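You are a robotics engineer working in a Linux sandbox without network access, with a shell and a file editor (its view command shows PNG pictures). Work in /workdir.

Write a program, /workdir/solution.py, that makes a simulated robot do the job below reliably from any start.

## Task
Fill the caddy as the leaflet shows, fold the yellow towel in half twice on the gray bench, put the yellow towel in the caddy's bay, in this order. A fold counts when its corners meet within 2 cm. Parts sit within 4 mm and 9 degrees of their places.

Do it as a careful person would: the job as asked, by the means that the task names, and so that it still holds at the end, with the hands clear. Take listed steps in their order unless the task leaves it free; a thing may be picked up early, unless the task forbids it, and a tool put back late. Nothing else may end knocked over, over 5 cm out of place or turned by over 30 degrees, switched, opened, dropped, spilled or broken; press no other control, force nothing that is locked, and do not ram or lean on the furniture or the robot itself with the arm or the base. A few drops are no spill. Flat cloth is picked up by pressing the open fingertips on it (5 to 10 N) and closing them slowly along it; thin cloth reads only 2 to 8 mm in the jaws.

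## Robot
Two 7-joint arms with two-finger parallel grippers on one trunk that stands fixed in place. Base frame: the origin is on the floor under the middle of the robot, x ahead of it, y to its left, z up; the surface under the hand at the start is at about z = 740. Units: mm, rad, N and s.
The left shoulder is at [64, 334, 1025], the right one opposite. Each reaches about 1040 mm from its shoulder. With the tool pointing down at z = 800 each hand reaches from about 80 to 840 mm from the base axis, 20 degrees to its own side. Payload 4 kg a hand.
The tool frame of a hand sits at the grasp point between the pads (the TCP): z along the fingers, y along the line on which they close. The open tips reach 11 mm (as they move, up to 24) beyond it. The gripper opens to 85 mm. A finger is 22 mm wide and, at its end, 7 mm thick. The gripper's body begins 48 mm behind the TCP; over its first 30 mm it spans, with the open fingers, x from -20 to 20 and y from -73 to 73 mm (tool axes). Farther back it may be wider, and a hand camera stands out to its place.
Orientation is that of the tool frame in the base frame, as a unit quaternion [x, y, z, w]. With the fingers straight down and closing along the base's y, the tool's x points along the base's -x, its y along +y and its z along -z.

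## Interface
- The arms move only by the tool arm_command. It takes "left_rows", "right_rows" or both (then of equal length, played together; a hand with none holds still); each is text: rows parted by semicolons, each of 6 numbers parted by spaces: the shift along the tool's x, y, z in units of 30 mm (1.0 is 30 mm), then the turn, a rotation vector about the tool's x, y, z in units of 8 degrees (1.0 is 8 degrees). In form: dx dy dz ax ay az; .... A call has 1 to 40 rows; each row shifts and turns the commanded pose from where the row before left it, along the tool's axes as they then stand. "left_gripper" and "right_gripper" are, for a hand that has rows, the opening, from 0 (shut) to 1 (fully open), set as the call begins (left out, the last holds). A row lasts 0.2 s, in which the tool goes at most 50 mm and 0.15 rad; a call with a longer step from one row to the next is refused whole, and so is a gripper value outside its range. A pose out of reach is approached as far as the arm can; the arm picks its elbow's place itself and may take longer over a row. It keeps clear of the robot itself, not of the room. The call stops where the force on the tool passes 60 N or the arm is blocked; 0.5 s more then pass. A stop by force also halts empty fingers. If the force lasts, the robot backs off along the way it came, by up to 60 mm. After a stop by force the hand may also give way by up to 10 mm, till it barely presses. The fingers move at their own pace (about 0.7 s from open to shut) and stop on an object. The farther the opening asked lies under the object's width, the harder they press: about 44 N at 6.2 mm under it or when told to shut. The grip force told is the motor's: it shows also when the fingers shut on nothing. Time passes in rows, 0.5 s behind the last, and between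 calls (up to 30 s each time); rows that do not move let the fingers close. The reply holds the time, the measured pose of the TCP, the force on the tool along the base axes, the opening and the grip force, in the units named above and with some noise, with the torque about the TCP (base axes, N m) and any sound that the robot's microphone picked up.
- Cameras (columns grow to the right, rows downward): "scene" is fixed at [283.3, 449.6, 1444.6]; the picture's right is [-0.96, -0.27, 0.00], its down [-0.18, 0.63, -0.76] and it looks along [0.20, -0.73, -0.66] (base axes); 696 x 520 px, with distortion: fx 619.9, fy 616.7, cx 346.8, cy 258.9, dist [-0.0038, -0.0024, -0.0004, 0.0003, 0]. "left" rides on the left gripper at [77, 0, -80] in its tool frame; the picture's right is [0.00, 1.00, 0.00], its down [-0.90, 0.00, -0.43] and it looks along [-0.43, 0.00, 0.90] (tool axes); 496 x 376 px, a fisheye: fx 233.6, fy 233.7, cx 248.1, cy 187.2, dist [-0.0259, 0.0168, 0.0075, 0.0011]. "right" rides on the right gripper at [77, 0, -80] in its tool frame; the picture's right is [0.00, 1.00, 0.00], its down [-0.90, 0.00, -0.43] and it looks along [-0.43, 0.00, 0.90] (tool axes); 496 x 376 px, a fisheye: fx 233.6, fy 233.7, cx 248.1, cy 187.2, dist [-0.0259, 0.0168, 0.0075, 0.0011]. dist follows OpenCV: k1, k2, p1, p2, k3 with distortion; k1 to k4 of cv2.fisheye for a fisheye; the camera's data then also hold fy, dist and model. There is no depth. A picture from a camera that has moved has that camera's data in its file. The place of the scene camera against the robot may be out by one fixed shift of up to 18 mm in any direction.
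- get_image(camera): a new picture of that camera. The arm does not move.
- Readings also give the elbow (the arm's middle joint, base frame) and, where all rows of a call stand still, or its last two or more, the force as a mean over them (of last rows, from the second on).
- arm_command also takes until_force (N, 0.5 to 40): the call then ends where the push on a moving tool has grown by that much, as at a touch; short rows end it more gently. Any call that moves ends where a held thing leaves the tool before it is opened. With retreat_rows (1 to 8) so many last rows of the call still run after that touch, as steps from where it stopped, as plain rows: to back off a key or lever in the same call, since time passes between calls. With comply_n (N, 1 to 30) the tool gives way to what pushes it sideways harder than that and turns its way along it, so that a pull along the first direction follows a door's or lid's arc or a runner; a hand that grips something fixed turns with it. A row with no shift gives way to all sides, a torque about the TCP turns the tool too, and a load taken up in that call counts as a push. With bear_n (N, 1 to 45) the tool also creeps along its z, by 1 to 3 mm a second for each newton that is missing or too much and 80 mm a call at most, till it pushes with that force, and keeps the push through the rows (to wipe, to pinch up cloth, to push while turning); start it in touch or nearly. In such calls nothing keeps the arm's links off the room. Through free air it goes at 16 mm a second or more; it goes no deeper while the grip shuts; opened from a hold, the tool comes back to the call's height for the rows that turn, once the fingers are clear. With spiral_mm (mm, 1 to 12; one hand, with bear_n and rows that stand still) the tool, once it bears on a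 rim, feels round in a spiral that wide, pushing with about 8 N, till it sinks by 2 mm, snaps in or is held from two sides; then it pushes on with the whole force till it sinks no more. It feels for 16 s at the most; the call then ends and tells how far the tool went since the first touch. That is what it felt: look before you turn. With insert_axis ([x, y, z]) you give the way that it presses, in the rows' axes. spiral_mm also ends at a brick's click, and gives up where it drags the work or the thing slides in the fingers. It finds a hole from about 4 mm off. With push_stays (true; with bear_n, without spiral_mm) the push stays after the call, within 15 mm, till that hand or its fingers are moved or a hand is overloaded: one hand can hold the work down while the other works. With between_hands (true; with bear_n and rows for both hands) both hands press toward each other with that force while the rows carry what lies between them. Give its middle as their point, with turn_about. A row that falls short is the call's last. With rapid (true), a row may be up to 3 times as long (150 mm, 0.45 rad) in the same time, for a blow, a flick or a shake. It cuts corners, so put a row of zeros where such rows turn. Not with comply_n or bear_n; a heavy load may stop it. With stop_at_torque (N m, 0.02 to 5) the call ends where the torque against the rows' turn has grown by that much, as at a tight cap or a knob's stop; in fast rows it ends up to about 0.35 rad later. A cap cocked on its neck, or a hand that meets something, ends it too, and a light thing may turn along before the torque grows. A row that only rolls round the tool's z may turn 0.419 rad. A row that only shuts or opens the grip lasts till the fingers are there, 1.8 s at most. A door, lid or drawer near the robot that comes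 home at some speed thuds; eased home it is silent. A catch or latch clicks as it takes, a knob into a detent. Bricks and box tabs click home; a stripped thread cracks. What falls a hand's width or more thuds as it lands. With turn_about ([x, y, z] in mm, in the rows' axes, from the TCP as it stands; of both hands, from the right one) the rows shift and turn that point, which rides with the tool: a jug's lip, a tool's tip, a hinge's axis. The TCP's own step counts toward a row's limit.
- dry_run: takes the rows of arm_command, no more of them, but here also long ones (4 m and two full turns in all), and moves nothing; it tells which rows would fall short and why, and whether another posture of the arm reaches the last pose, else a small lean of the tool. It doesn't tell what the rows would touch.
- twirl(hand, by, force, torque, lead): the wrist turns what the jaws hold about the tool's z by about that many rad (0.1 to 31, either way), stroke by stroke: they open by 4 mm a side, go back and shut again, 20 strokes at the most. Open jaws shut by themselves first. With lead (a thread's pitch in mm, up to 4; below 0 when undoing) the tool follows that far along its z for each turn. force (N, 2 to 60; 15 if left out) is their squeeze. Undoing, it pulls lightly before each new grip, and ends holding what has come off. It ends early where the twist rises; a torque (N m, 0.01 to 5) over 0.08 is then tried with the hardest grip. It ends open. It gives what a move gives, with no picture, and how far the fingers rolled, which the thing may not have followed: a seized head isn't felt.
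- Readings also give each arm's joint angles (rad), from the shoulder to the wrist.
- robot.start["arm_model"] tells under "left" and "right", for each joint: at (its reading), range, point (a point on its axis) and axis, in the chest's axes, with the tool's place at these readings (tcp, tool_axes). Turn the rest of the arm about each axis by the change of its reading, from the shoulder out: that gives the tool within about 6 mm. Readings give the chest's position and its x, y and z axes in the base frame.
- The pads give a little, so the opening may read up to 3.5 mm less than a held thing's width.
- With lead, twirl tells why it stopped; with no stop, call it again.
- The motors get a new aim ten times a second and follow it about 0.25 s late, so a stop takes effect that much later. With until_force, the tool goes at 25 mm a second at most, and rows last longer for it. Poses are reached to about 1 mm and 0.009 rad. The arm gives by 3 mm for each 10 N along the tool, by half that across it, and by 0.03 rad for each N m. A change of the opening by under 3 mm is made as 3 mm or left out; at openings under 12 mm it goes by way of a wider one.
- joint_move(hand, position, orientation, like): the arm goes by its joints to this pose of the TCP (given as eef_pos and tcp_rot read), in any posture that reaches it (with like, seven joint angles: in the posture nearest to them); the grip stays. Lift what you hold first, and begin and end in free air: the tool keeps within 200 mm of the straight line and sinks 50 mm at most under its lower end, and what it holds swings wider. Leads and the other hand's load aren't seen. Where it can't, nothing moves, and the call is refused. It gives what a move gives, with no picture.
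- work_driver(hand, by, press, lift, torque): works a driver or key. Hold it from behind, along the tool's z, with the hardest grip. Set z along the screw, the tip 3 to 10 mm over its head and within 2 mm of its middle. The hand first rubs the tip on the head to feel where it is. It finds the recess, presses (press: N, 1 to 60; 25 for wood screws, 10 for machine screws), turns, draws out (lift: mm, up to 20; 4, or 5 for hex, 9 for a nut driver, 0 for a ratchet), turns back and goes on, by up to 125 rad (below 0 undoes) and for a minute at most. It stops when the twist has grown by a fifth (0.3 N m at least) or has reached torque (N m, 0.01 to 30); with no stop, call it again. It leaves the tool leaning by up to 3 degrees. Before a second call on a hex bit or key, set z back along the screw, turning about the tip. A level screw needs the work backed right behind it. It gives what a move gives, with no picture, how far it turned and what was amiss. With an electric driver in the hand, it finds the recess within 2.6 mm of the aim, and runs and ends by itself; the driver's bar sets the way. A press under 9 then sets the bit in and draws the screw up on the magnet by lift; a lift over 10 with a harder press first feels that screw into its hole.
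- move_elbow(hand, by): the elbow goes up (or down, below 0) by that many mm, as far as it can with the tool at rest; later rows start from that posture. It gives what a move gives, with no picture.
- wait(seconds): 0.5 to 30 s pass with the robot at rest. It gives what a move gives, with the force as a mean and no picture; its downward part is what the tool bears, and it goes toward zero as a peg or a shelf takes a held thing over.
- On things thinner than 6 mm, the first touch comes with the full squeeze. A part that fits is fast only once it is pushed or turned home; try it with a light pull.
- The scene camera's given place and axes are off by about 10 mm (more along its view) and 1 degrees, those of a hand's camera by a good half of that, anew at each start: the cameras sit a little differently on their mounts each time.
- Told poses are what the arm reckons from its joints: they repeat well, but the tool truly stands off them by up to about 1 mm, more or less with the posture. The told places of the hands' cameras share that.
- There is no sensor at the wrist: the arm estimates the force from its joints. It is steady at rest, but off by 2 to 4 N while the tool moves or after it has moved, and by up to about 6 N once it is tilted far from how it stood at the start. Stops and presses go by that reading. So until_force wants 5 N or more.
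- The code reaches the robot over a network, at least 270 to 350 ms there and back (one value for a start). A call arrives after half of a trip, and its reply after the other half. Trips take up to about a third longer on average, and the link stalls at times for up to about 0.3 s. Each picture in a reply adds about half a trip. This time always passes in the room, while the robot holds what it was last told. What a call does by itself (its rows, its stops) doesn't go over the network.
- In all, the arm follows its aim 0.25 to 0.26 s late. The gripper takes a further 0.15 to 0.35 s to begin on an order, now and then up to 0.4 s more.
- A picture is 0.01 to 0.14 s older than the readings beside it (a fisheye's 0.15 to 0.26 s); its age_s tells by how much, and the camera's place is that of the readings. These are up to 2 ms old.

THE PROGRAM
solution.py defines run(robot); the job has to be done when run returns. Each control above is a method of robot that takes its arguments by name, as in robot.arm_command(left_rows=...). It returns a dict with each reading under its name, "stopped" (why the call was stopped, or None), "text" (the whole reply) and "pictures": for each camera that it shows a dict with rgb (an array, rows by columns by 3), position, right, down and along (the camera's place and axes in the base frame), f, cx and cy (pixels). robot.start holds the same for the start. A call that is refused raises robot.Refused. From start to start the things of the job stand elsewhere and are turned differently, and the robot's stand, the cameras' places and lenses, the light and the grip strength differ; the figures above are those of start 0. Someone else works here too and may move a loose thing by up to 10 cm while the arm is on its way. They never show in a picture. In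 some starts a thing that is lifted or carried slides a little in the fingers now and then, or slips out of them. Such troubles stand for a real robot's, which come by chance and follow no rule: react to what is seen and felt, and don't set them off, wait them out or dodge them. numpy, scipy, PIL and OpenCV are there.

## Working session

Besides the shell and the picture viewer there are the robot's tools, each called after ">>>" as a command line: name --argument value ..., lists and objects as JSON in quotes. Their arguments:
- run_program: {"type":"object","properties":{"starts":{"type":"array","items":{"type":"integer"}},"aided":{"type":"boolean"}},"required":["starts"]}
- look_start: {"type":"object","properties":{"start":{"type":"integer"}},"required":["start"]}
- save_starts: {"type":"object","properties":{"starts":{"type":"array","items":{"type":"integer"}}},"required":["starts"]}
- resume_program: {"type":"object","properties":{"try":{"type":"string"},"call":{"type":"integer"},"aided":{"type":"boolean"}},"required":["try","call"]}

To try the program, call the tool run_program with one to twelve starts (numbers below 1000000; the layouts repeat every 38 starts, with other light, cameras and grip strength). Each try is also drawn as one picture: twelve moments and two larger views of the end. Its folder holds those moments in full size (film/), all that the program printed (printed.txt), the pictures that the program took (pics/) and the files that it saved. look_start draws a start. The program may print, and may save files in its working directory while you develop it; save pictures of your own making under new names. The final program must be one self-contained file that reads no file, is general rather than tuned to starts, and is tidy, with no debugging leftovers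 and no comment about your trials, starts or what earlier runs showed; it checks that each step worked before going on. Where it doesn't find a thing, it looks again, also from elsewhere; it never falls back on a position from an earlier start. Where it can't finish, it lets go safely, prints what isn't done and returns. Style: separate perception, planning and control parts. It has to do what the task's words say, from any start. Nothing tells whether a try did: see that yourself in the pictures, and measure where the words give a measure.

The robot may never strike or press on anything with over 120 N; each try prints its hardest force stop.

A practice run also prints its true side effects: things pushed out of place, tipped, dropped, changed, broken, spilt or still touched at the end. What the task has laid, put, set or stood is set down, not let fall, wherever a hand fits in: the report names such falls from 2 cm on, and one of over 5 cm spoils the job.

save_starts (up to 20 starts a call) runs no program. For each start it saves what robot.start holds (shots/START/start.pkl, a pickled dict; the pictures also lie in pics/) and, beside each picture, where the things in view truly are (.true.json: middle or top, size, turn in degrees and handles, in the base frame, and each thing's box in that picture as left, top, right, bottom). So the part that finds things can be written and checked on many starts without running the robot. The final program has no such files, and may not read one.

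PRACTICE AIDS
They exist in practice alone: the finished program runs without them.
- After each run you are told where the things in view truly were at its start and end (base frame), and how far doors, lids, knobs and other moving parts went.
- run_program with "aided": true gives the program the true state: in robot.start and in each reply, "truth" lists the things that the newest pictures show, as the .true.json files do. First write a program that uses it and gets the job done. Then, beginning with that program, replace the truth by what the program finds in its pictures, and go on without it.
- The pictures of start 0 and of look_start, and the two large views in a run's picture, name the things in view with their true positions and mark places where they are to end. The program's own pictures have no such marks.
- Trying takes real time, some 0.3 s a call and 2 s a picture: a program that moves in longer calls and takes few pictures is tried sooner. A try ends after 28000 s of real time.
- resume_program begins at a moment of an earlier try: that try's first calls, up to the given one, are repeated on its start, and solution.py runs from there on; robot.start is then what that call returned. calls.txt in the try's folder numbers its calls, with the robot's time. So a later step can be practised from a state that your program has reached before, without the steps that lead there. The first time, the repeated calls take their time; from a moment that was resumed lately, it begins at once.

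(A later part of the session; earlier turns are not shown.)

```bash
cd /workdir; cat src/24_parts.py src/15_models.py
```

```text
# ============================================================================
# Perception: the parts
# ============================================================================

# Ways in which a pose may change, as rows of (shift, turn) scaled to what is usual.
ANY_WAY = np.diag([8, 8, 8, 0.3, 0.3, 0.3])
ON_A_LEVEL = ANY_WAY[[0, 1, 5]]

# How far (px) edges are sought in each round of tracking.
COARSE, FINE = (8, 6, 4, 3, 2, 1.5, 1.5), (2.5, 2.5, 2, 1.5, 1.5)


class Sight:
    """What one view tells about one part.

    `hidden` masks what other things take up; `lookalikes` masks, by colour, where that colour proves little.
    """

    def __init__(self, view, part, hidden, lookalikes):
        self.view, self.part = view, part
        self.clear = view.clear * ~hidden
        self.evidence = {}
        for _, colour in part.pieces:
            evidence = view.evidence(colour, DISTINCT if colour == "bamboo" else DISTINCT + WOODS)
            if colour == "white":
                evidence = np.where(view.fit(colour) > 2, 0.3 * view.clear, np.minimum(evidence, 0))
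            self.evidence[colour] = np.where(lookalikes(colour), np.minimum(evidence, 0.15), evidence) * ~hidden

    def shows(self, pose):
        """The share of the part that this view could see at a pose."""
        points = pose.apply(self.part.vertices)
        return float(self.view.sample(self.clear, points[None]).mean())

    def pieces(self, pose, floor):
        """The pieces' vertices in the room, cut off at the floor, the farthest piece first."""
        placed = [(pose.apply(vertices), colour) for vertices, colour in self.part.pieces]
        for points, _ in placed:
            points[:, 2] = np.maximum(points[:, 2], floor)
        return sorted(placed, key=lambda piece: -distance(piece[0].mean(axis=0), self.view.camera.p))

    def overlap(self, pose, floor):
        """Summed evidence under the part's shape at a pose, and the pixels of it in sight."""
        pieces = [(self.view.project(points), colour) for points, colour in self.pieces(pose, floor)]
        every = np.vstack([pixels for pixels, _ in pieces])
        low = np.maximum(np.floor(every.min(axis=0)).astype(int), 0)
        high = np.minimum(np.ceil(every.max(axis=0)).astype(int) + 1, self.clear.shape[::-1])
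        if (high <= low).any():
            return 0.0, 0.0
        window = np.s_[low[1]:high[1], low[0]:high[0]]
        labels = np.zeros((high - low)[::-1], np.uint8)
        for label, (pixels, _) in enumerate(pieces, 1):
            fill_hull(labels, pixels - low, label)
        total = sum(self.evidence[colour][window][labels == label].sum()
                    for label, (_, colour) in enumerate(pieces, 1))
        return float(total), float(self.clear[window][labels > 0].sum())

    def outline(self, pose, floor):
        """For each piece: points on its visible outline, their outward normals in the picture, its colour."""
        hulls = []
        for points, colour in self.pieces(pose, floor):
            pixels = self.view.project(points)
            order = cv2.convexHull(np.float32(pixels), returnPoints=False)[:, 0]
            ring = np.r_[order, order[0]]
            sides = np.diff(pixels[ring], axis=0)
            hulls.append((points[ring], pixels[order], sides, unit(sides[:, ::-1] * [1, -1]), colour))
        for index, (ring, _, sides, normals, colour) in enumerate(hulls):
            run = np.r_[0, np.cumsum(np.linalg.norm(sides, axis=1))]
            at = np.arange(0.7, run[-1], 2.0)
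            points = np.column_stack([np.interp(at, run, ring[:, k]) for k in range(3)])
            pixels, keep = self.view.project(points), points[:, 2] > floor + 0.3
            for other, (_, corners, _, outward, other_colour) in enumerate(hulls):
                if other > index or (other < index and other_colour == colour):
                    keep &= ((pixels[:, None] - corners) * outward).sum(axis=2).max(axis=1) > 0.6
            if keep.any():
                yield points[keep], normals[np.searchsorted(run, at[keep]) - 1], colour

    def scan(self, pose, shifts):
        """A rough likeness of the part at a pose moved by each shift, and the share of it in sight."""
        middle = pose.apply(self.part.middle)
        moves = (self.view.project(middle + shifts) - self.view.project(middle))[:, None]
        total, seen, count = np.zeros(len(shifts)), np.zeros(len(shifts)), 5
        for points, normals, colour in self.outline(pose, 0.0):
            pixels = self.view.project(points) + moves
            across = sum(sample(slope, pixels) * normals[:, k, None] for k, slope in enumerate(self.view.slopes))
            edge = np.minimum(np.linalg.norm(across, axis=2) / 14, 1)
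            within, without = (sample(self.evidence[colour], pixels + side * normals) for side in (-2.5, 2.5))
            clear = sample(self.clear, pixels)
            total += (clear * (0.7 * edge + 0.3 * within - 0.15 * np.maximum(without, 0))).sum(axis=1)
            seen, count = seen + clear.sum(axis=1), count + len(points)
        return total / count, seen / count

    def edges(self, pose, floor, reach):
        """Outline points with normals, how far out the picture has its edge (px), and how surely.

        A long reach goes by the part's colour, a short one by the sharpest change.
        """
        offsets, found = np.arange(-reach - 2, reach + 2.01, 0.5), []
        for points, normals, colour in self.outline(pose, floor):
            lines = self.view.project(points)[:, None] + normals[:, None] * offsets[None, :, None]
            rows, clear = np.arange(len(points)), sample(self.clear, lines)
            if reach > 2.5:
                evidence = sample(self.evidence[colour], lines)
                choice = (np.cumsum(evidence, axis=1) - 0.03 * offsets ** 2)[:, 4:-4].argmax(axis=1) + 4
                sure = np.minimum(evidence[rows, choice - 3], -evidence[rows, choice + 4]) * 2
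                out = offsets[choice] + 0.25
            else:
                slope = np.linalg.norm(np.gradient(sample(self.view.rgb, lines), axis=1), axis=2)
                slope = cv2.GaussianBlur(slope, (0, 1), 1.0)
                choice = (slope * np.exp(-0.5 * (offsets / reach) ** 2))[:, 3:-3].argmax(axis=1) + 3
                out, strength, _ = peak_offsets(slope, offsets, choice)
                sure = (strength - 1.5) / 4
            sure = np.clip(sure, 0, 1) * (np.minimum(clear[rows, choice - 3], clear[rows, choice + 3]) > 0.99)
            found.append((points, normals, out, sure, clear[:, len(offsets) // 2]))
        return [np.concatenate(column) for column in zip(*found)]


def nudged(part, pose, change):
    """A pose shifted, and turned about the part's middle."""
    return pose.turned(rot_vector(change[3:]), pose.apply(part.middle)).shifted(change[:3])


def turning_ways(part, pose, point, turns):
    """Ways to change a pose by these rotation vectors about a point."""
    return np.c_[np.cross(turns, pose.apply(part.middle) - point), turns]


def track(sights, pose, ways=ANY_WAY, floor=0.0, reaches=COARSE):
    """Pull a part's pose onto its outlines in the views, changing it only in the given ways."""
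    part, amounts, start = sights[0].part, np.zeros(len(ways)), pose
    for reach in reaches:
        slopes, misses, weights = [], [], []
        for sight in sights:
            edges = sight.edges(pose, floor, reach)
            if not edges:
                continue
            points, normals, out, sure, _ = edges
            arms = points - pose.apply(part.middle)
            moved = points + 0.01 * (ways[:, None, :3] + np.cross(ways[:, None, 3:], arms))
            slopes.append(((sight.view.project(moved) - sight.view.project(points)) * normals).sum(axis=2).T * 100)
            misses.append(out)
            weights.append(sure)
        if not slopes:
            break
        slope, miss, weight = np.vstack(slopes), np.concatenate(misses), np.concatenate(weights)
        step = np.zeros(len(ways))
        for tolerance in (reach, reach / 2, reach / 3):
            trust = weight / (1 + ((miss - slope @ step) / tolerance) ** 2)
            step = np.linalg.solve((slope.T * trust) @ slope + 3 * np.eye(len(ways)),
                                   (slope.T * trust) @ miss - 3 * amounts)
        amounts = amounts + step
        pose = nudged(part, start, amounts @ ways)
    return pose


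def colour_match(sights, pose, floor=0.0):
    """From -1 to 1: how well the pixels under a part's shape have its colours."""
    sums = [sight.overlap(pose, floor) for sight in sights]
    return sum(total / (count + 30) for total, count in sums) / (sum(count / (count + 30) for _, count in sums) + 0.1)


def likeness(sights, pose, floor=0.0):
    """From -1 to 1: how well a part at a pose fits the views in colour and outline."""
    hits = seen = 0.0
    for sight in sights:
        edges = sight.edges(pose, floor, 2)
        if edges:
            _, _, out, sure, clear = edges
            hits += (sure * np.exp(-0.5 * (out / 0.9) ** 2)).sum() / (clear.sum() + 10)
            seen += clear.sum() / (clear.sum() + 10)
    return 0.4 * colour_match(sights, pose, floor) + 0.6 * hits / (seen + 0.1)


def tilt_of(pose):
    return float(np.degrees(np.arccos(np.clip(pose.R[2, 2], -1, 1))))


def reversed_pose(part, pose):
    """The pose of the part with its ends swapped."""
    return pose @ Pose([0, 0, part.height], rot_x(180))


def resting(part, R, middle, level):
    """The pose of a part, turned as R, with its middle over a point and its lowest point on a level."""
    return Pose(at_height(middle - R @ part.middle, level - (part.vertices @ R.T)[:, 2].min()), R)


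def settled(part, pose, levels):
    """The nearest pose in which the part stands or lies flat on one of the levels; None if none is near."""
    tilt = tilt_of(pose)
    if tilt < 14 or tilt > 166:
        R = rot_vector(swing_between(pose.R[:, 2], UP * np.sign(pose.R[2, 2]))) @ pose.R
    elif abs(tilt - part.lying) < 10:
        R = rot_z(bearing(pose.R[:, 2])) @ rot_y(part.lying)
        if part.is_blade:
            if abs(pose.R[2, 0]) < 0.97:
                return None
            R = R @ rot_z(0 if pose.R[2, 0] < 0 else 180)
    else:
        return None
    middle = pose.apply(part.middle)
    options = [resting(part, R, middle, level) for level in levels]
    best = min(options, key=lambda option: abs(option.apply(part.middle)[2] - middle[2]))
    return best if abs(best.apply(part.middle)[2] - middle[2]) < 7 else None


@dataclass
class Finding:
    """Where a part is. `level` tells that it rests flat; below `floor` it is hidden in a stand or hole."""
    pose: Pose
    likeness: float
    level: bool
    floor: float = 0.0
    inspected: bool = False

    def merit(self):
        return self.likeness + 0.07 * (self.level or self.floor > 0)


def refine(sights, pose, levels):
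    """The best finding near a pose, resting flat on one of `levels(point)` if that fits as well."""
    part = sights[0].part
    free = track(sights, pose, reaches=(4, 3) + FINE)
    findings = [Finding(free, likeness(sights, free), False)]
    for guess in (pose, free):
        flat = settled(part, guess, levels(guess.apply(part.middle)))
        if flat is not None:
            flat = track(sights, flat, ON_A_LEVEL, reaches=FINE)
            findings.append(Finding(flat, likeness(sights, flat), True))
    return max(findings, key=Finding.merit)


def attitudes(part):
    """Ways in which a part may stand, lie or lean."""
    for tilt in (0, part.lying, 60) if part.is_reversible else (0, 180, part.lying, 60, 120):
        upright = tilt % 180 == 0
        turn = 360 if not upright or part.is_blade else 90 if part.turns else 1
        step = (15 if part.height < 100 else 6) * (2 if tilt in (60, 120) else 1)
        for yaw in range(0, turn, step):
            for roll in (0, 180) if part.is_blade and not upright else (0,):
                yield rot_z(yaw) @ rot_y(tilt) @ rot_z(roll)


def likely_spots(sights, colour, grid, allowed, size, count=3):
    """Places on the bench where the views agree on a colour."""
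    layers = []
    for z in BENCH_Z + vec(10, 25, 45):
        points = grid.points(z)
        pixels = [sight.view.project(points) for sight in sights]
        total = sum(sample(np.maximum(s.evidence[colour], -0.4), at) for s, at in zip(sights, pixels))
        seen = sum(sample(s.clear, at) for s, at in zip(sights, pixels))
        layers.append(cv2.GaussianBlur(total / (seen + 0.3), (0, 0), size / grid.step))
    heat = np.where(allowed, np.max(layers, axis=0), -1)
    enough = max(heat.max() - 0.45, -0.2)
    for _ in range(count):
        row, column = np.unravel_index(heat.argmax(), heat.shape)
        if heat[row, column] < enough:
            return
        yield grid.place(row, column)
        heat[np.hypot(grid.x - grid.x[row, column], grid.y - grid.y[row, column]) < 30] = -1


def guesses_at(sights, spot, anchor, level, count=4):
    """The likeliest distinct poses of a part whose point `anchor` is near a spot."""
    part, scored, kept = sights[0].part, [], []
    shifts = Grid(-21, 22, -21, 22, 3.0).points(0.0).reshape(-1, 3)
    for R in attitudes(part):
        pose = resting(part, R, spot + R @ (part.middle - anchor), level)
        total, seen = np.sum([sight.scan(pose, shifts) for sight in sights], axis=0)
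        scores = total / (seen + 0.3)
        scored.append((scores.max(), pose.shifted(shifts[scores.argmax()])))
    for _, pose in sorted(scored, key=lambda entry: -entry[0]):
        if len(kept) < count and all(differ(part, pose, other) for other in kept):
            kept.append(pose)
    return kept


def search(sights, grid, allowed, levels):
    """Findings that may be a part, anywhere in the allowed cells of a grid."""
    part, findings = sights[0].part, []
    colour = part.mark
    vertices = np.vstack([vertices for vertices, c in part.pieces if c == colour])
    anchor, size = (vertices.min(axis=0) + vertices.max(axis=0)) / 2, np.median(np.ptp(vertices, axis=0))
    for spot in likely_spots(sights, colour, grid, allowed, min(size, 30) / 4):
        near = sorted(sights, key=lambda s: distance(s.view.camera.p, spot) / (s.shows(Pose(spot)) + 0.01))[:3]
        findings += [refine(near, pose, levels) for pose in guesses_at(near, spot, anchor, max(levels(spot)))]
    return findings


def differ(part, a, b):
    """Are two attitudes of a part clearly not the same?"""
    return a.R[:, 2] @ b.R[:, 2] < 0.7 or (part.is_blade and a.R[:, 1] @ b.R[:, 1] < 0.7)


# ============================================================================
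# Models: the shapes of the things and of the hand
# ============================================================================

BENCH_Z = 740.0
BENCH_SIZE = (780.0, 1380.0)
WALL_TOP = 1500.0
SAFE_Z = 1040.0                # at this height a hand may swing freely
HANDY_PLACE = vec(520, -500)   # where the right hand works most freely

# The caddy's frame stands on the bench in its middle; x points from the insert to the bay.
CADDY_HALF = (156.0, 106.0)
WALL = 6.0
RIM_Z, INSERT_Z, FLOOR_Z = BENCH_Z + 30, BENCH_Z + 20.5, BENCH_Z + 6
INSERT_END = -40.0
BAY_MIDDLE = vec(55, 0, 0)

# The drying board's frame stands on the bench in its middle; x points to the rack of ribs.
BOARD_HALF = (165.0, 80.0)
BOARD_Z, RACK_Z = BENCH_Z + 9, BENCH_Z + 29
RACK = (38.0, 158.0, -50.0, 50.0)
BRUSH_BLOCK = (-150.0, -120.0, 25.0, 55.0)

# The leaflet's frame stands on the bench under its middle; x points away from the reader.
LEAFLET_HALF = (97.0, 210.0)
LEAFLET_HEIGHT = 265.0

TOWEL = (317.0, 294.0)

SIDES = {"left": 1, "right": -1}
BLADE_LENGTH = 80.0
FULL_OPENING = 85.0
LONGEST_SLIDE = 25.0  # how far a part may slide down in the fingers and still be held
CAMERA_AT = vec(77, 0, -80)
CAMERA_AIM = unit(vec(-0.3, 0, 0.95))  # a line of sight well clear of the fingers


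def turned(*profile):
    """Vertices of a round convex piece from (radius, height) pairs."""
    angles = np.linspace(0, 2 * np.pi, 24, endpoint=False)
    return np.vstack([np.c_[r * np.cos(angles), r * np.sin(angles), np.full(24, z)] for r, z in profile])


def box_corners(x0, x1, y0, y1, z0, z1):
    return np.array(list(itertools.product((x0, x1), (y0, y1), (z0, z1))), float)


def rib_blade():
    outline = ((-40, 0), (-40, 21), (-28, 39), (-19, 48.5), (-11, 50.5), (28, 54.5), (34, 53.7),
               (38, 51), (40, 46), (40, 21), (40, 0))
    return np.array([(x, y, z) for y, z in outline for x in (-3, 3)], float)


@dataclass(frozen=True, eq=False)
class Part:
    """A part of the kit. Its frame stands in the middle of its foot, turned like the caddy's."""
    name: str
    pieces: tuple      # convex pieces as (vertices, colour)
    hole: tuple        # x, y and the half sizes of its hole in the caddy's frame
    turns: int         # how many ways round it fits its hole; 0 if it is round
    holds: tuple       # heights at which the pads may hold it, and its width there; the best first
    lying: float       # tilt of its axis when it lies on its side
    stand: tuple = ()  # x, y of its stand on the drying board

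    @property
    def vertices(self):
        return np.vstack([vertices for vertices, _ in self.pieces])

    @property
    def height(self):
        return float(self.vertices[:, 2].max())

    @property
    def bounds(self):
        return np.c_[self.vertices.min(axis=0), self.vertices.max(axis=0)].ravel()

    @property
    def middle(self):
        return vec(0, 0, self.height / 2)

    @property
    def mark(self):
        """The colour by which it is best found."""
        return next(colour for _, colour in self.pieces if colour != "white")

    @property
    def is_blade(self):
        return self.turns == 1

    @property
    def is_slim(self):
        return self.holds[0][1] < 15

    @property
    def is_reversible(self):
        return len(self.pieces) == 1 and not self.turns

    def has_flats(self, height):
        return self.turns == 4 and height < self.pieces[0][0][:, 2].max()

    def shapes(self, pose):
        return [pose.apply(vertices) for vertices, _ in self.pieces]

    def askew(self):
        """Its other poses in its hole: a blade may ride on an end of its slot, a stick lean on the rim."""
        if self.is_blade:
            return [Pose([0, -7 * side, 7.5], rot_x(-11 * side)) for side in (1, -1)]
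        return [Pose(rot_z(turn) @ vec(-1, 0, 0.5), rot_z(turn) @ rot_y(7.8) @ rot_z(-turn))
                for turn in range(0, 360, 10) if self.is_slim]


def rib(colour, slot, stand):
    return Part(f"{colour} rib", ((rib_blade(), colour),), (slot, 50.2, 4, 41), 1, ((37, 6),), 90, (stand, 0))


def knob(colour):
    return (turned((7.5, 20), (7, 33)), colour), (turned((7, 33), (9.6, 41), (9.6, 48), (8, 52)), colour)


# The leaflet's steps, in its order.
KIT = (
    rib("red", -54.5, 55), rib("blue", -94.3, 141), rib("bamboo", -134.2, 98),
    Part("slip jar", ((turned((18, 0), (18, 40)), "white"), (turned((18.5, 40), (18.5, 50)), "blue")),
         (-64.6, -20.8, 19, 19), 0, ((34, 37), (41, 37), (15, 36)), 89.3),
    Part("texture roller", ((turned((9.8, 0), (9.8, 66)), "orange"),),
         (-59.7, -82.6, 11, 11), 0, ((44, 20), (54, 20), (33, 20)), 90),
    Part("round stamp", ((turned((13, 0), (13, 20)), "brown"), *knob("brown")),
         (-128.5, -16.7, 14, 14), 0, ((39, 20), (44, 20), (10, 26)), 96.9),
    Part("square stamp", ((box_corners(-11, 11, -11, 11, 0, 20), "black"), *knob("black")),
         (-128.4, -79.6, 12, 12), 4, ((39, 20), (44, 20), (10, 22)), 92.9),
    Part("slip brush", ((turned((5, 0), (5, 103)), "bamboo"), (turned((5.4, 103), (5.4, 112)), "black"),
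                        (turned((5, 112), (6, 120), (4, 131), (0.5, 140)), "white")),
         (-95.6, -52.7, 6, 6), 0, ((88, 11), (96, 11), (60, 11), (25, 11)), 89.5, (-135, 40)),
)


def fingertip_reach(opening):
    """How far the fingertips stand beyond the TCP."""
    return float(np.sqrt(57.15 ** 2 - (opening / 2 - 5.5) ** 2) - 32.8)


FINGERTIPS = vec(0, 0, fingertip_reach(0))


def hand_boxes(opening):
    """The hand as boxes (x0, x1, y0, y1, z0, z1) in the tool frame; the two pads come first."""
    gap, tip = opening / 2, fingertip_reach(opening)
    finger = [(-11, 11, gap, gap + 7, tip - 38, tip),
              (-7.5, 7.5, gap + 7, gap + 13.5, tip - 38, tip - 6),
              (-19, 19, gap, gap + 34, tip - 54, tip - 38),
              (-19, 19, min(gap, 22), min(gap + 54, 73), -100, tip - 54)]
    boxes = [box for x0, x1, y0, y1, z0, z1 in finger
             for box in ((x0, x1, y0, y1, z0, z1), (x0, x1, -y1, -y0, z0, z1))]
    return np.array(boxes + [(-19, 19, -45, 45, -100, -48), (-58, -30, -19, 19, -120, -80),
                             (35, 98, -17, 17, -125, -84), (30, 80, -48, 48, -175, -136),
                             (-36, 36, -38, 38, -260, -98), (-48, 48, -48, 48, -360, -260)], float)
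```

```bash
cd /workdir; cat src/34_grips.py src/32_room.py; cat dev.py; cat exp/_fh.py; cat exp/lab9.py
```

```text
# ============================================================================
# Planning: how to take a part and put it somewhere
# ============================================================================

MARGIN_COSTS = np.array([5.0, 2.0, 0.6, 0.0])
AWKWARD = 9.0     # cost beyond which a part is rather stood up first than taken straight to its hole
PAD_DEPTH = 11.0  # how far from the fingertips the pads meet a part


@dataclass
class Grip:
    """A way to hold a part: the tool's pose in the part's frame, and the jaws' openings."""
    tool: Pose
    width: float
    opening: float
    cost: float = 0.0

    @property
    def release(self):
        return min(self.width + 12, FULL_OPENING)


@dataclass
class Transfer:
    """A grip on a part that is at `start` and is to go to `target`."""
    grip: Grip
    start: Pose
    target: Pose
    cost: float


def grips(part, pose):
    """Grips with the fingers across the part and pointing down, more or less."""
    def grip(point, R, width, extra, cost):
        tool = Pose(point, R).backed(fingertip_reach(width) - PAD_DEPTH)
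        return Grip(tool, width, min(width + extra, FULL_OPENING), cost + 0.8 * (extra < 20))

    upward = pose.R[2]
    upright = abs(upward[2]) > 0.95
    if part.is_blade:
        spins, holds = ((0, 180), ((19, BLADE_LENGTH),)) if abs(upward[0]) > 0.9 else ((90, -90), part.holds)
    else:
        spins, holds = range(0, 360, 15) if upright else bearing(upward) + vec(0, 180, 18, -18, 162, 198), part.holds
    for spin, lean in itertools.product(spins, range(-180, 180, 15 if upright and not part.is_blade else 5)):
        R = hand_down(spin, lean)
        if (pose.R @ R)[2, 2] < -0.5:
            for (rank, (height, width)), extra in itertools.product(enumerate(holds), (22, 10)):
                if not part.has_flats(height) or abs(wrap(spin, 90)) < 5:
                    yield grip(height * UP, R, width, extra, 0.2 * rank ** 2 + 3 * abs((pose.R @ R)[2, 1]))
    if not upright and part.height < FULL_OPENING - 15:
        for side, lean, aside, extra in itertools.product((90, -90), range(-45, 46, 15), (0, 6, -6), (22, 10)):
            R = pose.R.T @ hand_down(bearing(pose.R[:, 2]) + side, lean)
            yield grip(part.middle + aside * R[:, 0], R, part.height, extra, 2 + abs(aside) / 6)


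def posture_cost(reach, poses):
    """How awkward tool poses are for the arm; infinite out of its reach."""
    q, slack = reach.posture(poses)
    R = stacked(poses)[1]
    lean, camera_low = np.arccos(np.clip(-R[:, 2, 2], -1, 1)), np.maximum(-R[:, 2, 0], 0)
    cost = (4 * np.maximum(0.5 - slack, 0) + 1.5 * lean ** 2 + camera_low + 0.4 * np.abs(q[:, 4])
            + 0.12 * q[:, 6] ** 2 + 4 * np.maximum(0.45 - np.abs(q[:, 5]), 0))
    return np.where(slack > 0.04, cost, np.inf), q


def approach_cost(reach, poses):
    """The same for tool poses that the hand comes down to."""
    cost, q = posture_cost(reach, poses)
    p, R = stacked(poses)
    for lift in (50, 100):
        elbow = reach.joints(p + lift * UP, R)[0][:, 3]
        cost[reach.limit[3] - np.abs(elbow) < 0.07] = np.inf
    return cost, q


def room_cost(reliefs, poses, opening, width):
    """How tight tool poses are; infinite where the hand would touch. The fingers may go round the part."""
    fingers, body = hand_points(opening)
    fingers = np.vstack([fingers, hand_points(width)[0]])
    free = (reliefs[0].rise(poses, fingers) < -0.9) & (reliefs[1].rise(poses, body) < -8)
    return np.where(free, MARGIN_COSTS[:, None], np.inf).min(axis=0)


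def lowest_tip(tool, opening):
    return min(tool.apply(box_corners(*pad))[:, 2].min() for pad in hand_boxes(opening)[:2])


def raised_off_floor(grip, part, pose):
    """The grip with the fingertips kept over what the part rests on; None if too little of it is then held."""
    tool, floor = pose @ grip.tool, pose.apply(part.vertices)[:, 2].min()
    lowest = lowest_tip(tool, grip.width)
    lift = max(floor + 1.5 - lowest, 0)
    bite = tool.apply(vec(0, 0, fingertip_reach(grip.width) - PAD_DEPTH))[2] - lowest - lift
    if bite < 1.4:
        return None
    tool = pose.inverse() @ tool.shifted(lift * UP)
    return Grip(tool, grip.width, grip.opening, grip.cost + 0.3 * max(7 - bite, 0))


def feasible_grips(reach, reliefs, part, pose):
    """The best grips of each kind that the arm can take, each with its cost and joint angles."""
    options = [raised_off_floor(grip, part, pose) for grip in grips(part, pose)]
    kinds = {}
    for grip in filter(None, options):
        kinds.setdefault((grip.opening, grip.width), []).append(grip)
    found = []
    for (opening, width), kind in kinds.items():
        poses = [pose @ grip.tool for grip in kind]
        cost, q = approach_cost(reach, poses)
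        cost = cost + room_cost(reliefs, poses, opening, width) + [grip.cost for grip in kind]
        found += [entry for entry in zip(cost, kind, q) if np.isfinite(entry[0])]
    return sorted(found, key=lambda entry: entry[0])


def best_target(reach, relief, grip, targets, now):
    """Of (pose, cost) pairs for a gripped part, the pose best reached from joint angles `now`, and its cost."""
    poses = [target @ grip.tool for target, _ in targets]
    cost, q = approach_cost(reach, poses)
    bends_back = q[:, 5] * now[5] < 0
    cost = cost + 0.25 * np.abs(q - now)[:, 4:].sum(axis=1) + 3 * bends_back + [extra for _, extra in targets]
    best = [index for index in np.argsort(cost)[:30] if np.isfinite(cost[index])]
    if not best:
        return None, np.inf
    cost = cost[best] + room_cost((relief, relief), [poses[index] for index in best], grip.release, grip.width)
    return targets[best[cost.argmin()]][0], cost.min()


def plan_transfer(reach, scene, part, misses, targets):
    """The cheapest way to take a part to one of the targets, or None. Grasps like those that missed cost more."""
    reliefs = Relief(scene, without=part), Relief(scene)
    pose, best = scene.parts[part].pose, Transfer(None, None, None, np.inf)
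    for start in (pose, reversed_pose(part, pose)) if part.is_reversible else (pose,):
        for cost, grip, q in feasible_grips(reach, reliefs, part, start)[:150]:
            cost += 3 * sum((start @ grip.tool).is_near(miss, 30, 0.4) for miss in misses)
            if cost < best.cost:
                target, placing = best_target(reach, reliefs[0], grip, targets, q)
                if cost + placing < best.cost:
                    best = Transfer(grip, start, target, cost + placing)
    return best if best.grip else None


def centred(part, held, grip):
    """A part's pose in the tool frame once the closing pads have centred and squared it."""
    closing, axis = vec(0, 1, 0), held.R[:, 2]
    on_faces = part.is_blade or abs(axis @ closing) > 0.9
    across = held.R @ grip.tool.R[:, 1] if on_faces else unit(closing - axis * (axis @ closing))
    pads = held.apply(grip.tool.apply(vec(0, 0, 12)))
    return held.turned(rot_vector(swing_between(across, closing)), pads).shifted(-pads[1] * closing)


def vantage(reach, relief, point, camera, now, facing=None):
    """A tool pose with the camera at or near a place from which it sees a point well, or None."""
    inward = unit(at_height(reach.shoulder - camera, 0))
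    poses, costs = [], []
    for pull, turn, lean in itertools.product((0, 60, 130, 220), range(-180, 180, 15), range(0, 61, 10)):
        R, place = hand_down(turn, lean), camera + pull * inward
        aim = np.degrees(np.arccos(np.clip(R @ CAMERA_AIM @ unit(point - place), -1, 1)))
        if aim < 24:
            poses.append(Pose(place - R @ CAMERA_AT, R))
            costs.append(pull / 30 + (aim / 16) ** 2 + (0 if facing is None else abs(wrap(turn - facing)) / 15))
    cost, q = posture_cost(reach, poses)
    cost = cost + costs + 0.3 * np.abs(q - now)[:, 4:].sum(axis=1)
    cost[relief.rise(poses, np.vstack(hand_points(FULL_OPENING)))[-1] > -20] = np.inf
    return poses[cost.argmin()] if np.isfinite(cost.min()) else None


def beside(reach, pose, length):
    """A tool pose moved along the jaws' line, to the side that suits the arm."""
    poses = [pose.shifted(side * length * unit(at_height(pose.R[:, 1], 0))) for side in (1, -1)]
    return poses[posture_cost(reach, poses)[0].argmin()]


def hole_targets(scene, part):
    hole, turns = scene.hole(part), part.turns or 24
    return [(hole @ Pose(np.zeros(3), rot_z(360 * k / turns)), 0.0) for k in range(turns)]


def aside_targets(reach, scene, part, tilt):
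    """Poses of a part standing (tilt 0) or lying on free spots, each with the cost of taking it up again."""
    relief, targets = Relief(scene, without=part), []
    rolls = range(0, 360, 180 if part.is_blade else 90) if tilt else (0,)
    for spot, yaw in itertools.product(relief.free_spots(scene), range(0, 360, 30)):
        if tilt:
            hands = [Pose(spot + 18 * UP, R) for R in (hand_down(yaw + 180, 40), hand_down(yaw, -35))]
            costs = approach_cost(reach, hands)[0] + room_cost((relief, relief), hands, FULL_OPENING, FULL_OPENING)
        else:
            costs = posture_cost(reach, [Pose(spot + 35 * UP, hand_down(yaw + side)) for side in (90, -90)])[0]
        targets += [(resting(part, rot_z(yaw) @ rot_y(tilt) @ rot_z(roll), spot, spot[2]), costs.min())
                    for roll in rolls]
    return targets


def plan_step(reach, scene, part, misses):
    """A transfer into the part's hole or, failing that, one that leaves it better placed."""
    transfer_to = partial(plan_transfer, reach, scene, part, misses)
    plan = transfer_to(hole_targets(scene, part))
    if plan is not None and plan.cost < AWKWARD:
        return plan
    standing = transfer_to(aside_targets(reach, scene, part, 0))
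    if plan is not None and (standing is None or standing.cost > plan.cost - 1 or tilt_of(plan.start) < 20):
        return plan
    return standing or transfer_to(aside_targets(reach, scene, part, part.lying))


def plan_drag(reach, scene, part):
    """Tool poses between which shut fingers that bear on a part draw it to where there is more room, or None."""
    relief, pose = Relief(scene, without=part), scene.parts[part].pose
    middle, surface = pose.apply(part.middle), box_surface(part.bounds, 8)
    top = at_height(middle, float(Relief(scene).tops[0][relief.cells(middle)]))
    best, least = None, np.inf
    for direction, length in itertools.product(range(0, 360, 20), (25, 50)):
        shift = length * heading(direction)
        climb = relief.rise([pose.shifted(share * shift) for share in np.linspace(0, 1, 6)], surface)[0]
        if climb.max() > max(climb[0], 0) + 1 or not scene.on_bench(middle + shift, 20):
            continue
        crowding = relief.crowding(middle + shift, part.height / 2 + 45)
        for facing, lean in itertools.product(range(direction, direction + 360, 90), (0, 20, -20)):
            R = hand_down(facing, lean)
            way = [Pose(point - R @ FINGERTIPS, R) for point in (top, top + shift)]
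            cost = 60 * crowding + (posture_cost(reach, way)[0] + room_cost((relief, relief), way, 0, 0)).max()
            if cost < least:
                best, least = way, cost
    return best


# ============================================================================
# Planning: room for the hand
# ============================================================================

def box_surface(box, spacing):
    axes = [np.linspace(low, high, int(np.ceil((high - low) / spacing)) + 1) for low, high in np.reshape(box, (3, 2))]
    points = np.stack(np.meshgrid(*axes, indexing="ij"), axis=-1)
    shell = np.ones(points.shape[:3], bool)
    shell[1:-1, 1:-1, 1:-1] = False
    return points[shell]


@lru_cache(maxsize=None)
def hand_points(opening):
    """Points on the fingers and on the rest of the hand, in the tool frame."""
    boxes = hand_boxes(opening)
    return (np.vstack([box_surface(box, 6) for box in boxes[:4]]),
            np.vstack([box_surface(box, 12) for box in boxes[4:]]))


def load_points(part, held, tool):
    """Points on a held part in the tool frame, and on where it would hang after sliding down in the fingers."""
    points = held.apply(box_surface(part.bounds, 12))
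    return np.vstack([points, points - LONGEST_SLIDE * tool.R[2]])


class Relief:
    """The heights of all things on the bench, widened by several margins. What stays above it is free."""

    MARGINS = (1.0, 4.0, 8.0, 14.0)

    def __init__(self, scene, without=None, extra=()):
        self.grid = Grid(0, 1300, -1200, 800, 2.0)
        top = np.full(self.grid.x.shape, BENCH_Z, np.float32)
        shapes = [*scene.furniture(), *scene.part_shapes(without), *extra]
        for shape in sorted(shapes, key=lambda shape: shape[:, 2].max()):
            fill_hull(top, ((shape[:, :2] - self.grid.origin) / 2)[:, ::-1], float(shape[:, 2].max()))
        walls = (self.grid.x > scene.bench[1] - 15) | (self.grid.y < scene.bench[2] + 15)
        self.tops = [np.where(walls, WALL_TOP, cv2.dilate(top, disc(margin / 2))) for margin in self.MARGINS]

    def cells(self, points):
        index = np.clip(np.round((points[..., :2] - self.grid.origin) / 2), 0, np.subtract(self.grid.x.shape, 1))
        return tuple(np.moveaxis(index.astype(int), -1, 0))

    def rise(self, poses, points):
        """For each margin and pose: how far points that ride on the pose must go up to be free."""
        p, R = stacked(poses)
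        placed = points @ R.transpose(0, 2, 1) + p[:, None]
        cells = self.cells(placed)
        return np.array([(top[cells] - placed[..., 2]).max(axis=1) for top in self.tops])

    def crowding(self, point, radius):
        """The share of the ground round a point that rises above it."""
        near = np.hypot(self.grid.x - point[0], self.grid.y - point[1]) < radius
        return np.mean(self.tops[0][near] > point[2])

    def free_spots(self, scene, count=7):
        """Points of flat, bare tops with room round them, the handiest first; none on the towel's side."""
        inner = scene.on_bench(self.grid.points(BENCH_Z), 15) & (self.grid.y < scene.caddy.p[1] + CADDY_HALF[1])
        room = sum(2 * cv2.distanceTransform(np.uint8(inner & (self.tops[0] == level)), cv2.DIST_L2, 3)
                   for level in (BENCH_Z, BOARD_Z, FLOOR_Z))
        away = np.hypot(self.grid.x - HANDY_PLACE[0], self.grid.y - HANDY_PLACE[1])
        score = np.where(room > 45, np.minimum(room, 85) - 0.2 * away, -np.inf)
        for _ in range(count):
            cell = np.unravel_index(score.argmax(), score.shape)
            yield self.grid.place(*cell, self.tops[0][cell])
            score[np.hypot(self.grid.x - self.grid.x[cell], self.grid.y - self.grid.y[cell]) < 100] = -np.inf


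def leg_over(reach, relief, start, goal, now, points):
    """Poses up, across and down to a goal that keep points of the tool frame over everything."""
    height = min(start.p[2], goal.p[2])
    for _ in range(3):
        stops = [pose.at_height(max(pose.p[2], height)) for pose in (start, goal)]
        across = [stops[0]] + reach.way(stops[0], stops[1:], now, 20.0)[0]
        lifts = relief.rise(across, points)[-1] + 12
        if lifts.max() < 1:
            return [stop for stop, end in zip(stops, (start, goal)) if stop.p[2] > end.p[2] + 1] + [goal]
        height = max(pose.p[2] + lift for pose, lift in zip(across, lifts) if lift > 0)
    return None


def route(reach, relief, start, goal, now, opening, load=None, least_slack=-0.03):
    """A dense path to a goal that keeps the hand and its load over everything, or None if the arm has none."""
    points = np.vstack([*hand_points(round(opening)), *([] if load is None else [load])])
    middle = between(start, goal, 2)[0]
    inward = unit(at_height(reach.shoulder - middle.p, 0))
    neutral = hand_down(bearing(middle.R[:, 1]) + 90)
    best = (least_slack, None)
    for via in (None, Pose(middle.p, neutral), Pose(middle.p + 110 * inward, neutral), middle.shifted(-90 * inward)):
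        ends = [start, goal] if via is None else [start, via.at_height(max(via.p[2], 900)), goal]
        legs = [leg_over(reach, relief, a, b, now, points) for a, b in zip(ends, ends[1:])]
        if all(legs):
            path, slack = reach.way(start, sum(legs, []), now)
            if slack > 0.03:
                return path
            best = max(best, (slack, path), key=lambda entry: entry[0])
    return best[1]


def overhead_poses(reach, pose):
    """Poses in reach, high enough to swing the hand freely, over a pose or drawn in from it."""
    inward = unit(at_height(reach.shoulder - pose.p, 0))
    for pull in (0, 70, 140, 210, -80):
        high = pose.shifted(pull * inward).at_height(max(pose.p[2], SAFE_Z))
        if reach.ease([high]) > 0.1:
            yield high


import glob,pickle,json,sys,os
_src=''.join(open(f).read() for f in sorted(glob.glob('/workdir/src/[0-8]*.py')))
exec(compile(_src,'src','exec'))
np.set_printoptions(precision=1,suppress=True,linewidth=170)
def loadpic(path):
    d=json.load(open(path[:-4]+'.json')); d['rgb']=cv2.imread(path)[:,:,::-1].copy(); return d
def pics(run,cam=''):
    fs=sorted(glob.glob(f'/workdir/runs/{run}/pics/*{cam}.png'),key=lambda x:int(x.split('/')[-1].split('_')[0]))
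    return [f for f in fs if not f.split('/')[-1].startswith('000')]
def views(run,cam='',mount=np.zeros(6)):
    out=[]
    rs=[r for r in recs(run) if cam in r['camera']]
    for f,r in zip(pics(run,cam)[-len(rs):],rs):
        h=r['camera']; g=r['reading']; v=View(loadpic(f),mount,Pose(g[h+'_eef_pos'],Rotation.from_quat(g[h+'_tcp_rot']).as_matrix()),g[h+'_width']); v.truth={t['name']:t for t in r['truth'] or []}; v.n=r['n']; v.side=h; out.append(v)
    return out
def u8(a): return np.clip(a,0,255).astype(np.uint8)
def recs(run): return pickle.load(open(f'/workdir/runs/{run}/rec.pkl','rb'))
def truth0(i):
    T={}
    for c in ('scene','left','right'):
        for t in json.load(open(f'/workdir/shots/{i%38}/pics/000_{c}.true.json'))['things']: T[t['name']]=t
    return T
def plane(v,P,x0,x1,y0,y1,res,z=0):
    X,Y=np.meshgrid(np.arange(x1,x0,-res),np.arange(y1,y0,-res),indexing='ij')
    m=v.project(P.apply(np.stack([X,Y,0*X+z],-1))).astype(np.float32)
    return u8(cv2.remap(v.rgb,m[...,0],m[...,1],cv2.INTER_CUBIC))
def show(ims,cols,scale=1,labels=None,path='/workdir/tmp/m.png'):
    h=max(i.shape[0] for i in ims); w=max(i.shape[1] for i in ims); rows=-(-len(ims)//cols)
    M=np.zeros((rows*h,cols*w,3),np.uint8)
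    for k,i in enumerate(ims):
        i=u8(i)
        if i.ndim==2: i=np.dstack([i]*3)
        M[k//cols*h:k//cols*h+i.shape[0],k%cols*w:k%cols*w+i.shape[1]]=i[:,:,::-1]
    M=cv2.resize(M,None,fx=scale,fy=scale,interpolation=cv2.INTER_AREA if scale<1 else cv2.INTER_CUBIC)
    for k,l in enumerate(labels or []): cv2.putText(M,str(l),(int(k%cols*w*scale)+3,int(k//cols*h*scale)+13),0,0.45,(0,255,255),1)
    cv2.imwrite(path,M)
def caddy_true(i):
    t=truth0(i)['green caddy']; return Pose([*t['centre'][:2],740],rot_z(t['yaw']+90))
def true_pose(part,t):
    R=rot_z(t['yaw']+90)
    return Pose(np.array(t['centre'])-R@part.middle*[1,1,0]-[0,0,t['centre'][2]-t['foot_top_z'][0]],R)
def draw(v,part,pose,im,k=1,o=(0,0),col=(0,255,0)):
    for vert,c in part.pieces:
        h=cv2.convexHull(((v.project(pose.apply(vert))-o+0.5)*k-0.5).astype(np.float32)); cv2.polylines(im,[np.round(h*16).astype(np.int32)],True,col,1,cv2.LINE_AA,4)
def crop(v,part,pose,half=40,k=3,more=()):
    c=np.round(v.project(pose.apply(part.middle))).astype(int)-half
    im=cv2.warpAffine(u8(v.rgb),np.float32([[k,0,(0.5-c[0])*k-0.5],[0,k,(0.5-c[1])*k-0.5]]),(2*half*k,2*half*k),flags=cv2.INTER_CUBIC)
    draw(v,part,pose,im,k,c)
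    for p in more: draw(v,part,p,im,k,c,(255,0,255))
    return im
PART={p.name:p for p in KIT}
def scene_of(st):
    M=pickle.load(open('/workdir/tmp/mounts.pkl','rb')); m,cp,cR=M[st]; C=Pose(cp,cR); vs=views(f'011_start{st}','right',m)[:4]
    be=find_bench(vs); L=find_leaflet(vs,C) or Pose([be[0]+570,be[2]+690,740])
    return Scene(be,C,find_board(vs,C),L),vs
import re
def mount_of(run):
    for l in open(f'/workdir/runs/{run}/log.txt'):
        if l.startswith('> mount'): return np.array(eval(l[8:]))
def events(run,pat):
    out=[];last=None
    for l in open(f'/workdir/runs/{run}/log.txt'):
        m=re.match(r'#(\d+) img',l)
        if m: last=int(m.group(1))
        if re.search(pat,l): out.append((last,l.strip()))
    return out
def bench_true(i):
    T=truth0(i)
    if 'gray bench' not in T:
        return (345.,1125.,-860.,520.)
    b=T['gray bench']['top']; return (b[0]-390,b[0]+390,b[1]-690,b[1]+690)
def drawo(v,o,h=3):
    im=u8(v.rgb).copy()
    if o: cv2.polylines(im,[np.round(v.project(o.border+h*UP)*16).astype(np.int32)],True,(255,0,255),1,cv2.LINE_AA,4)
    return im
def load_scene(run):
    d=pickle.load(open(f'/workdir/runs/{run}/scene.pkl','rb')); return Scene(d['bench'],*[Pose(*f) for f in d['frames']]),d['mount']
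def hook(spy):
    def err(part, pose):
        t = spy.truth.get(part.name)
        return f"err{pose.apply(part.middle) - t['centre']} tilt {tilt_of(pose):.1f}/{t['tilt']}" + (f" yaw {wrap(pose.yaw - t['yaw'] - 90, 90):.1f}" if part.turns else '') if t else ''
    def found(tag):
        def after(sc, r, part, *a, **k):
            f = sc.parts.get(part); log('>', tag, part.name, r, f and f'{f.likeness:.2f} ' + err(part, f.pose))
        return after
    for n in ('confirm', 'confirm_in_hole', 'seek'): wrapm(Scene, n, found(n))
    wrapm(Scene, 'finding_in_hole', lambda sc, r, part, v: log('> inhole', part.name, f'{r.likeness:.2f}', err(part, r.pose)))
    wrapm(Scene, 'held_pose', lambda sc, r, part, view, exp: log('> held', 'slid' if distance(r.p, exp.p) > 0.01 else 'same', r.p - exp.p, f'L{likeness(sc.sights(part, [view], view.tool.p), view.tool @ r):.2f}', err(part, view.tool @ r)))
    def cad(sc, r, *a):
        t = spy.truth['green caddy']; log('> caddy', r, np.round(sc.caddy.p[:2], 2).tolist(), f'{sc.caddy.yaw:.2f}', t['centre'], t['yaw'] + 90)
    wrapm(Scene, 'confirm_caddy', cad)
    f = Packer.feel_into_hole
    def lower(self, part, place):
        r = f(self, part, place); log('> lowered', r, self.arm.pose.p - place.p); return r
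    Packer.feel_into_hole = lower
    g = Packer.pick
    def pick(self, part, plan):
        fl = lambda P: f"{wrap(bearing(P.R[:,1])+90):.0f}/{np.degrees(np.arcsin(P.R[2,0])):.0f}"
        log('>> PLAN', part.name, f'{plan.cost:.1f}', (plan.start @ plan.grip.tool).p, fl(plan.start @ plan.grip.tool), '->', (plan.target @ plan.grip.tool).p, fl(plan.target @ plan.grip.tool), plan.grip.opening)
        return g(self, part, plan)
    Packer.pick = pick
def print(*a): log('!!', *a); builtins.print(*a)
LIMIT = 640
def run(robot):
    spy = Spy(robot); rig = Rig(spy); hook(spy); rng = np.random.default_rng(START); dropped = set()
    carry = Packer.carry
    def bad_carry(self, part, target, held):
        if part in dropped: return carry(self, part, target, held)
        dropped.add(part); arm = self.arm; above = (target @ held.inverse()).shifted(HOVER * UP)
        path = route(arm.reach, Relief(self.scene), arm.aim, above, arm.joints, arm.width, load_points(part, held, above))
        if not path: return carry(self, part, target, held)
        k = max(1, int(len(path) * rng.uniform(0.35, 1.0))); arm.run(path[:k]); arm.set_opening(arm.width + 8); arm.hold_still(3, 0)
        arm.look(); t = spy.truth[part.name]
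        log('!! DROP', part.name, f'{k}/{len(path)} t{spy.last["time"]}', 'caddy', self.scene.caddy.local(np.array(t['centre'], float)), 'board', self.scene.board.local(np.array(t['centre'], float)), 'tilt', t['tilt'])
        raise Trouble('dropped on purpose')
    Packer.carry = bad_carry
    wrapm(Packer, 'drag', lambda self, r, part: log('!! DRAGGED', part.name, self.scene.caddy.local(np.array(spy.truth[part.name]['centre'], float)), spy.truth[part.name]['tilt']))
    adv = Packer.advance
    class Enough(Exception): pass
    def advance(self, part):
        if spy.last['time'] > LIMIT: raise Enough()
        adv(self, part)
    Packer.advance = advance
    try:
        scene, views = survey(rig); folder = Folder(rig, scene); folder.clear_caddy(); find_parts(rig.right, scene, views)
        packer = Packer(rig.right, scene)
        order = [[0, 1, 2, 7, 3, 5], [3, 4, 5, 6, 7, 0, 1], [0, 1, 7, 2, 6, 4], [2, 7, 1, 0, 4, 3]][START % 4]
        for k in order:
            try: packer.seat(KIT[k]); log('!! SEATED', KIT[k].name, spy.last['time'])
            except Trouble as t: print('FAILED', t)
    except Enough: print('enough')
    except Trouble as t: print('FAILED', t)
    rise_and_park(rig.right)
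```

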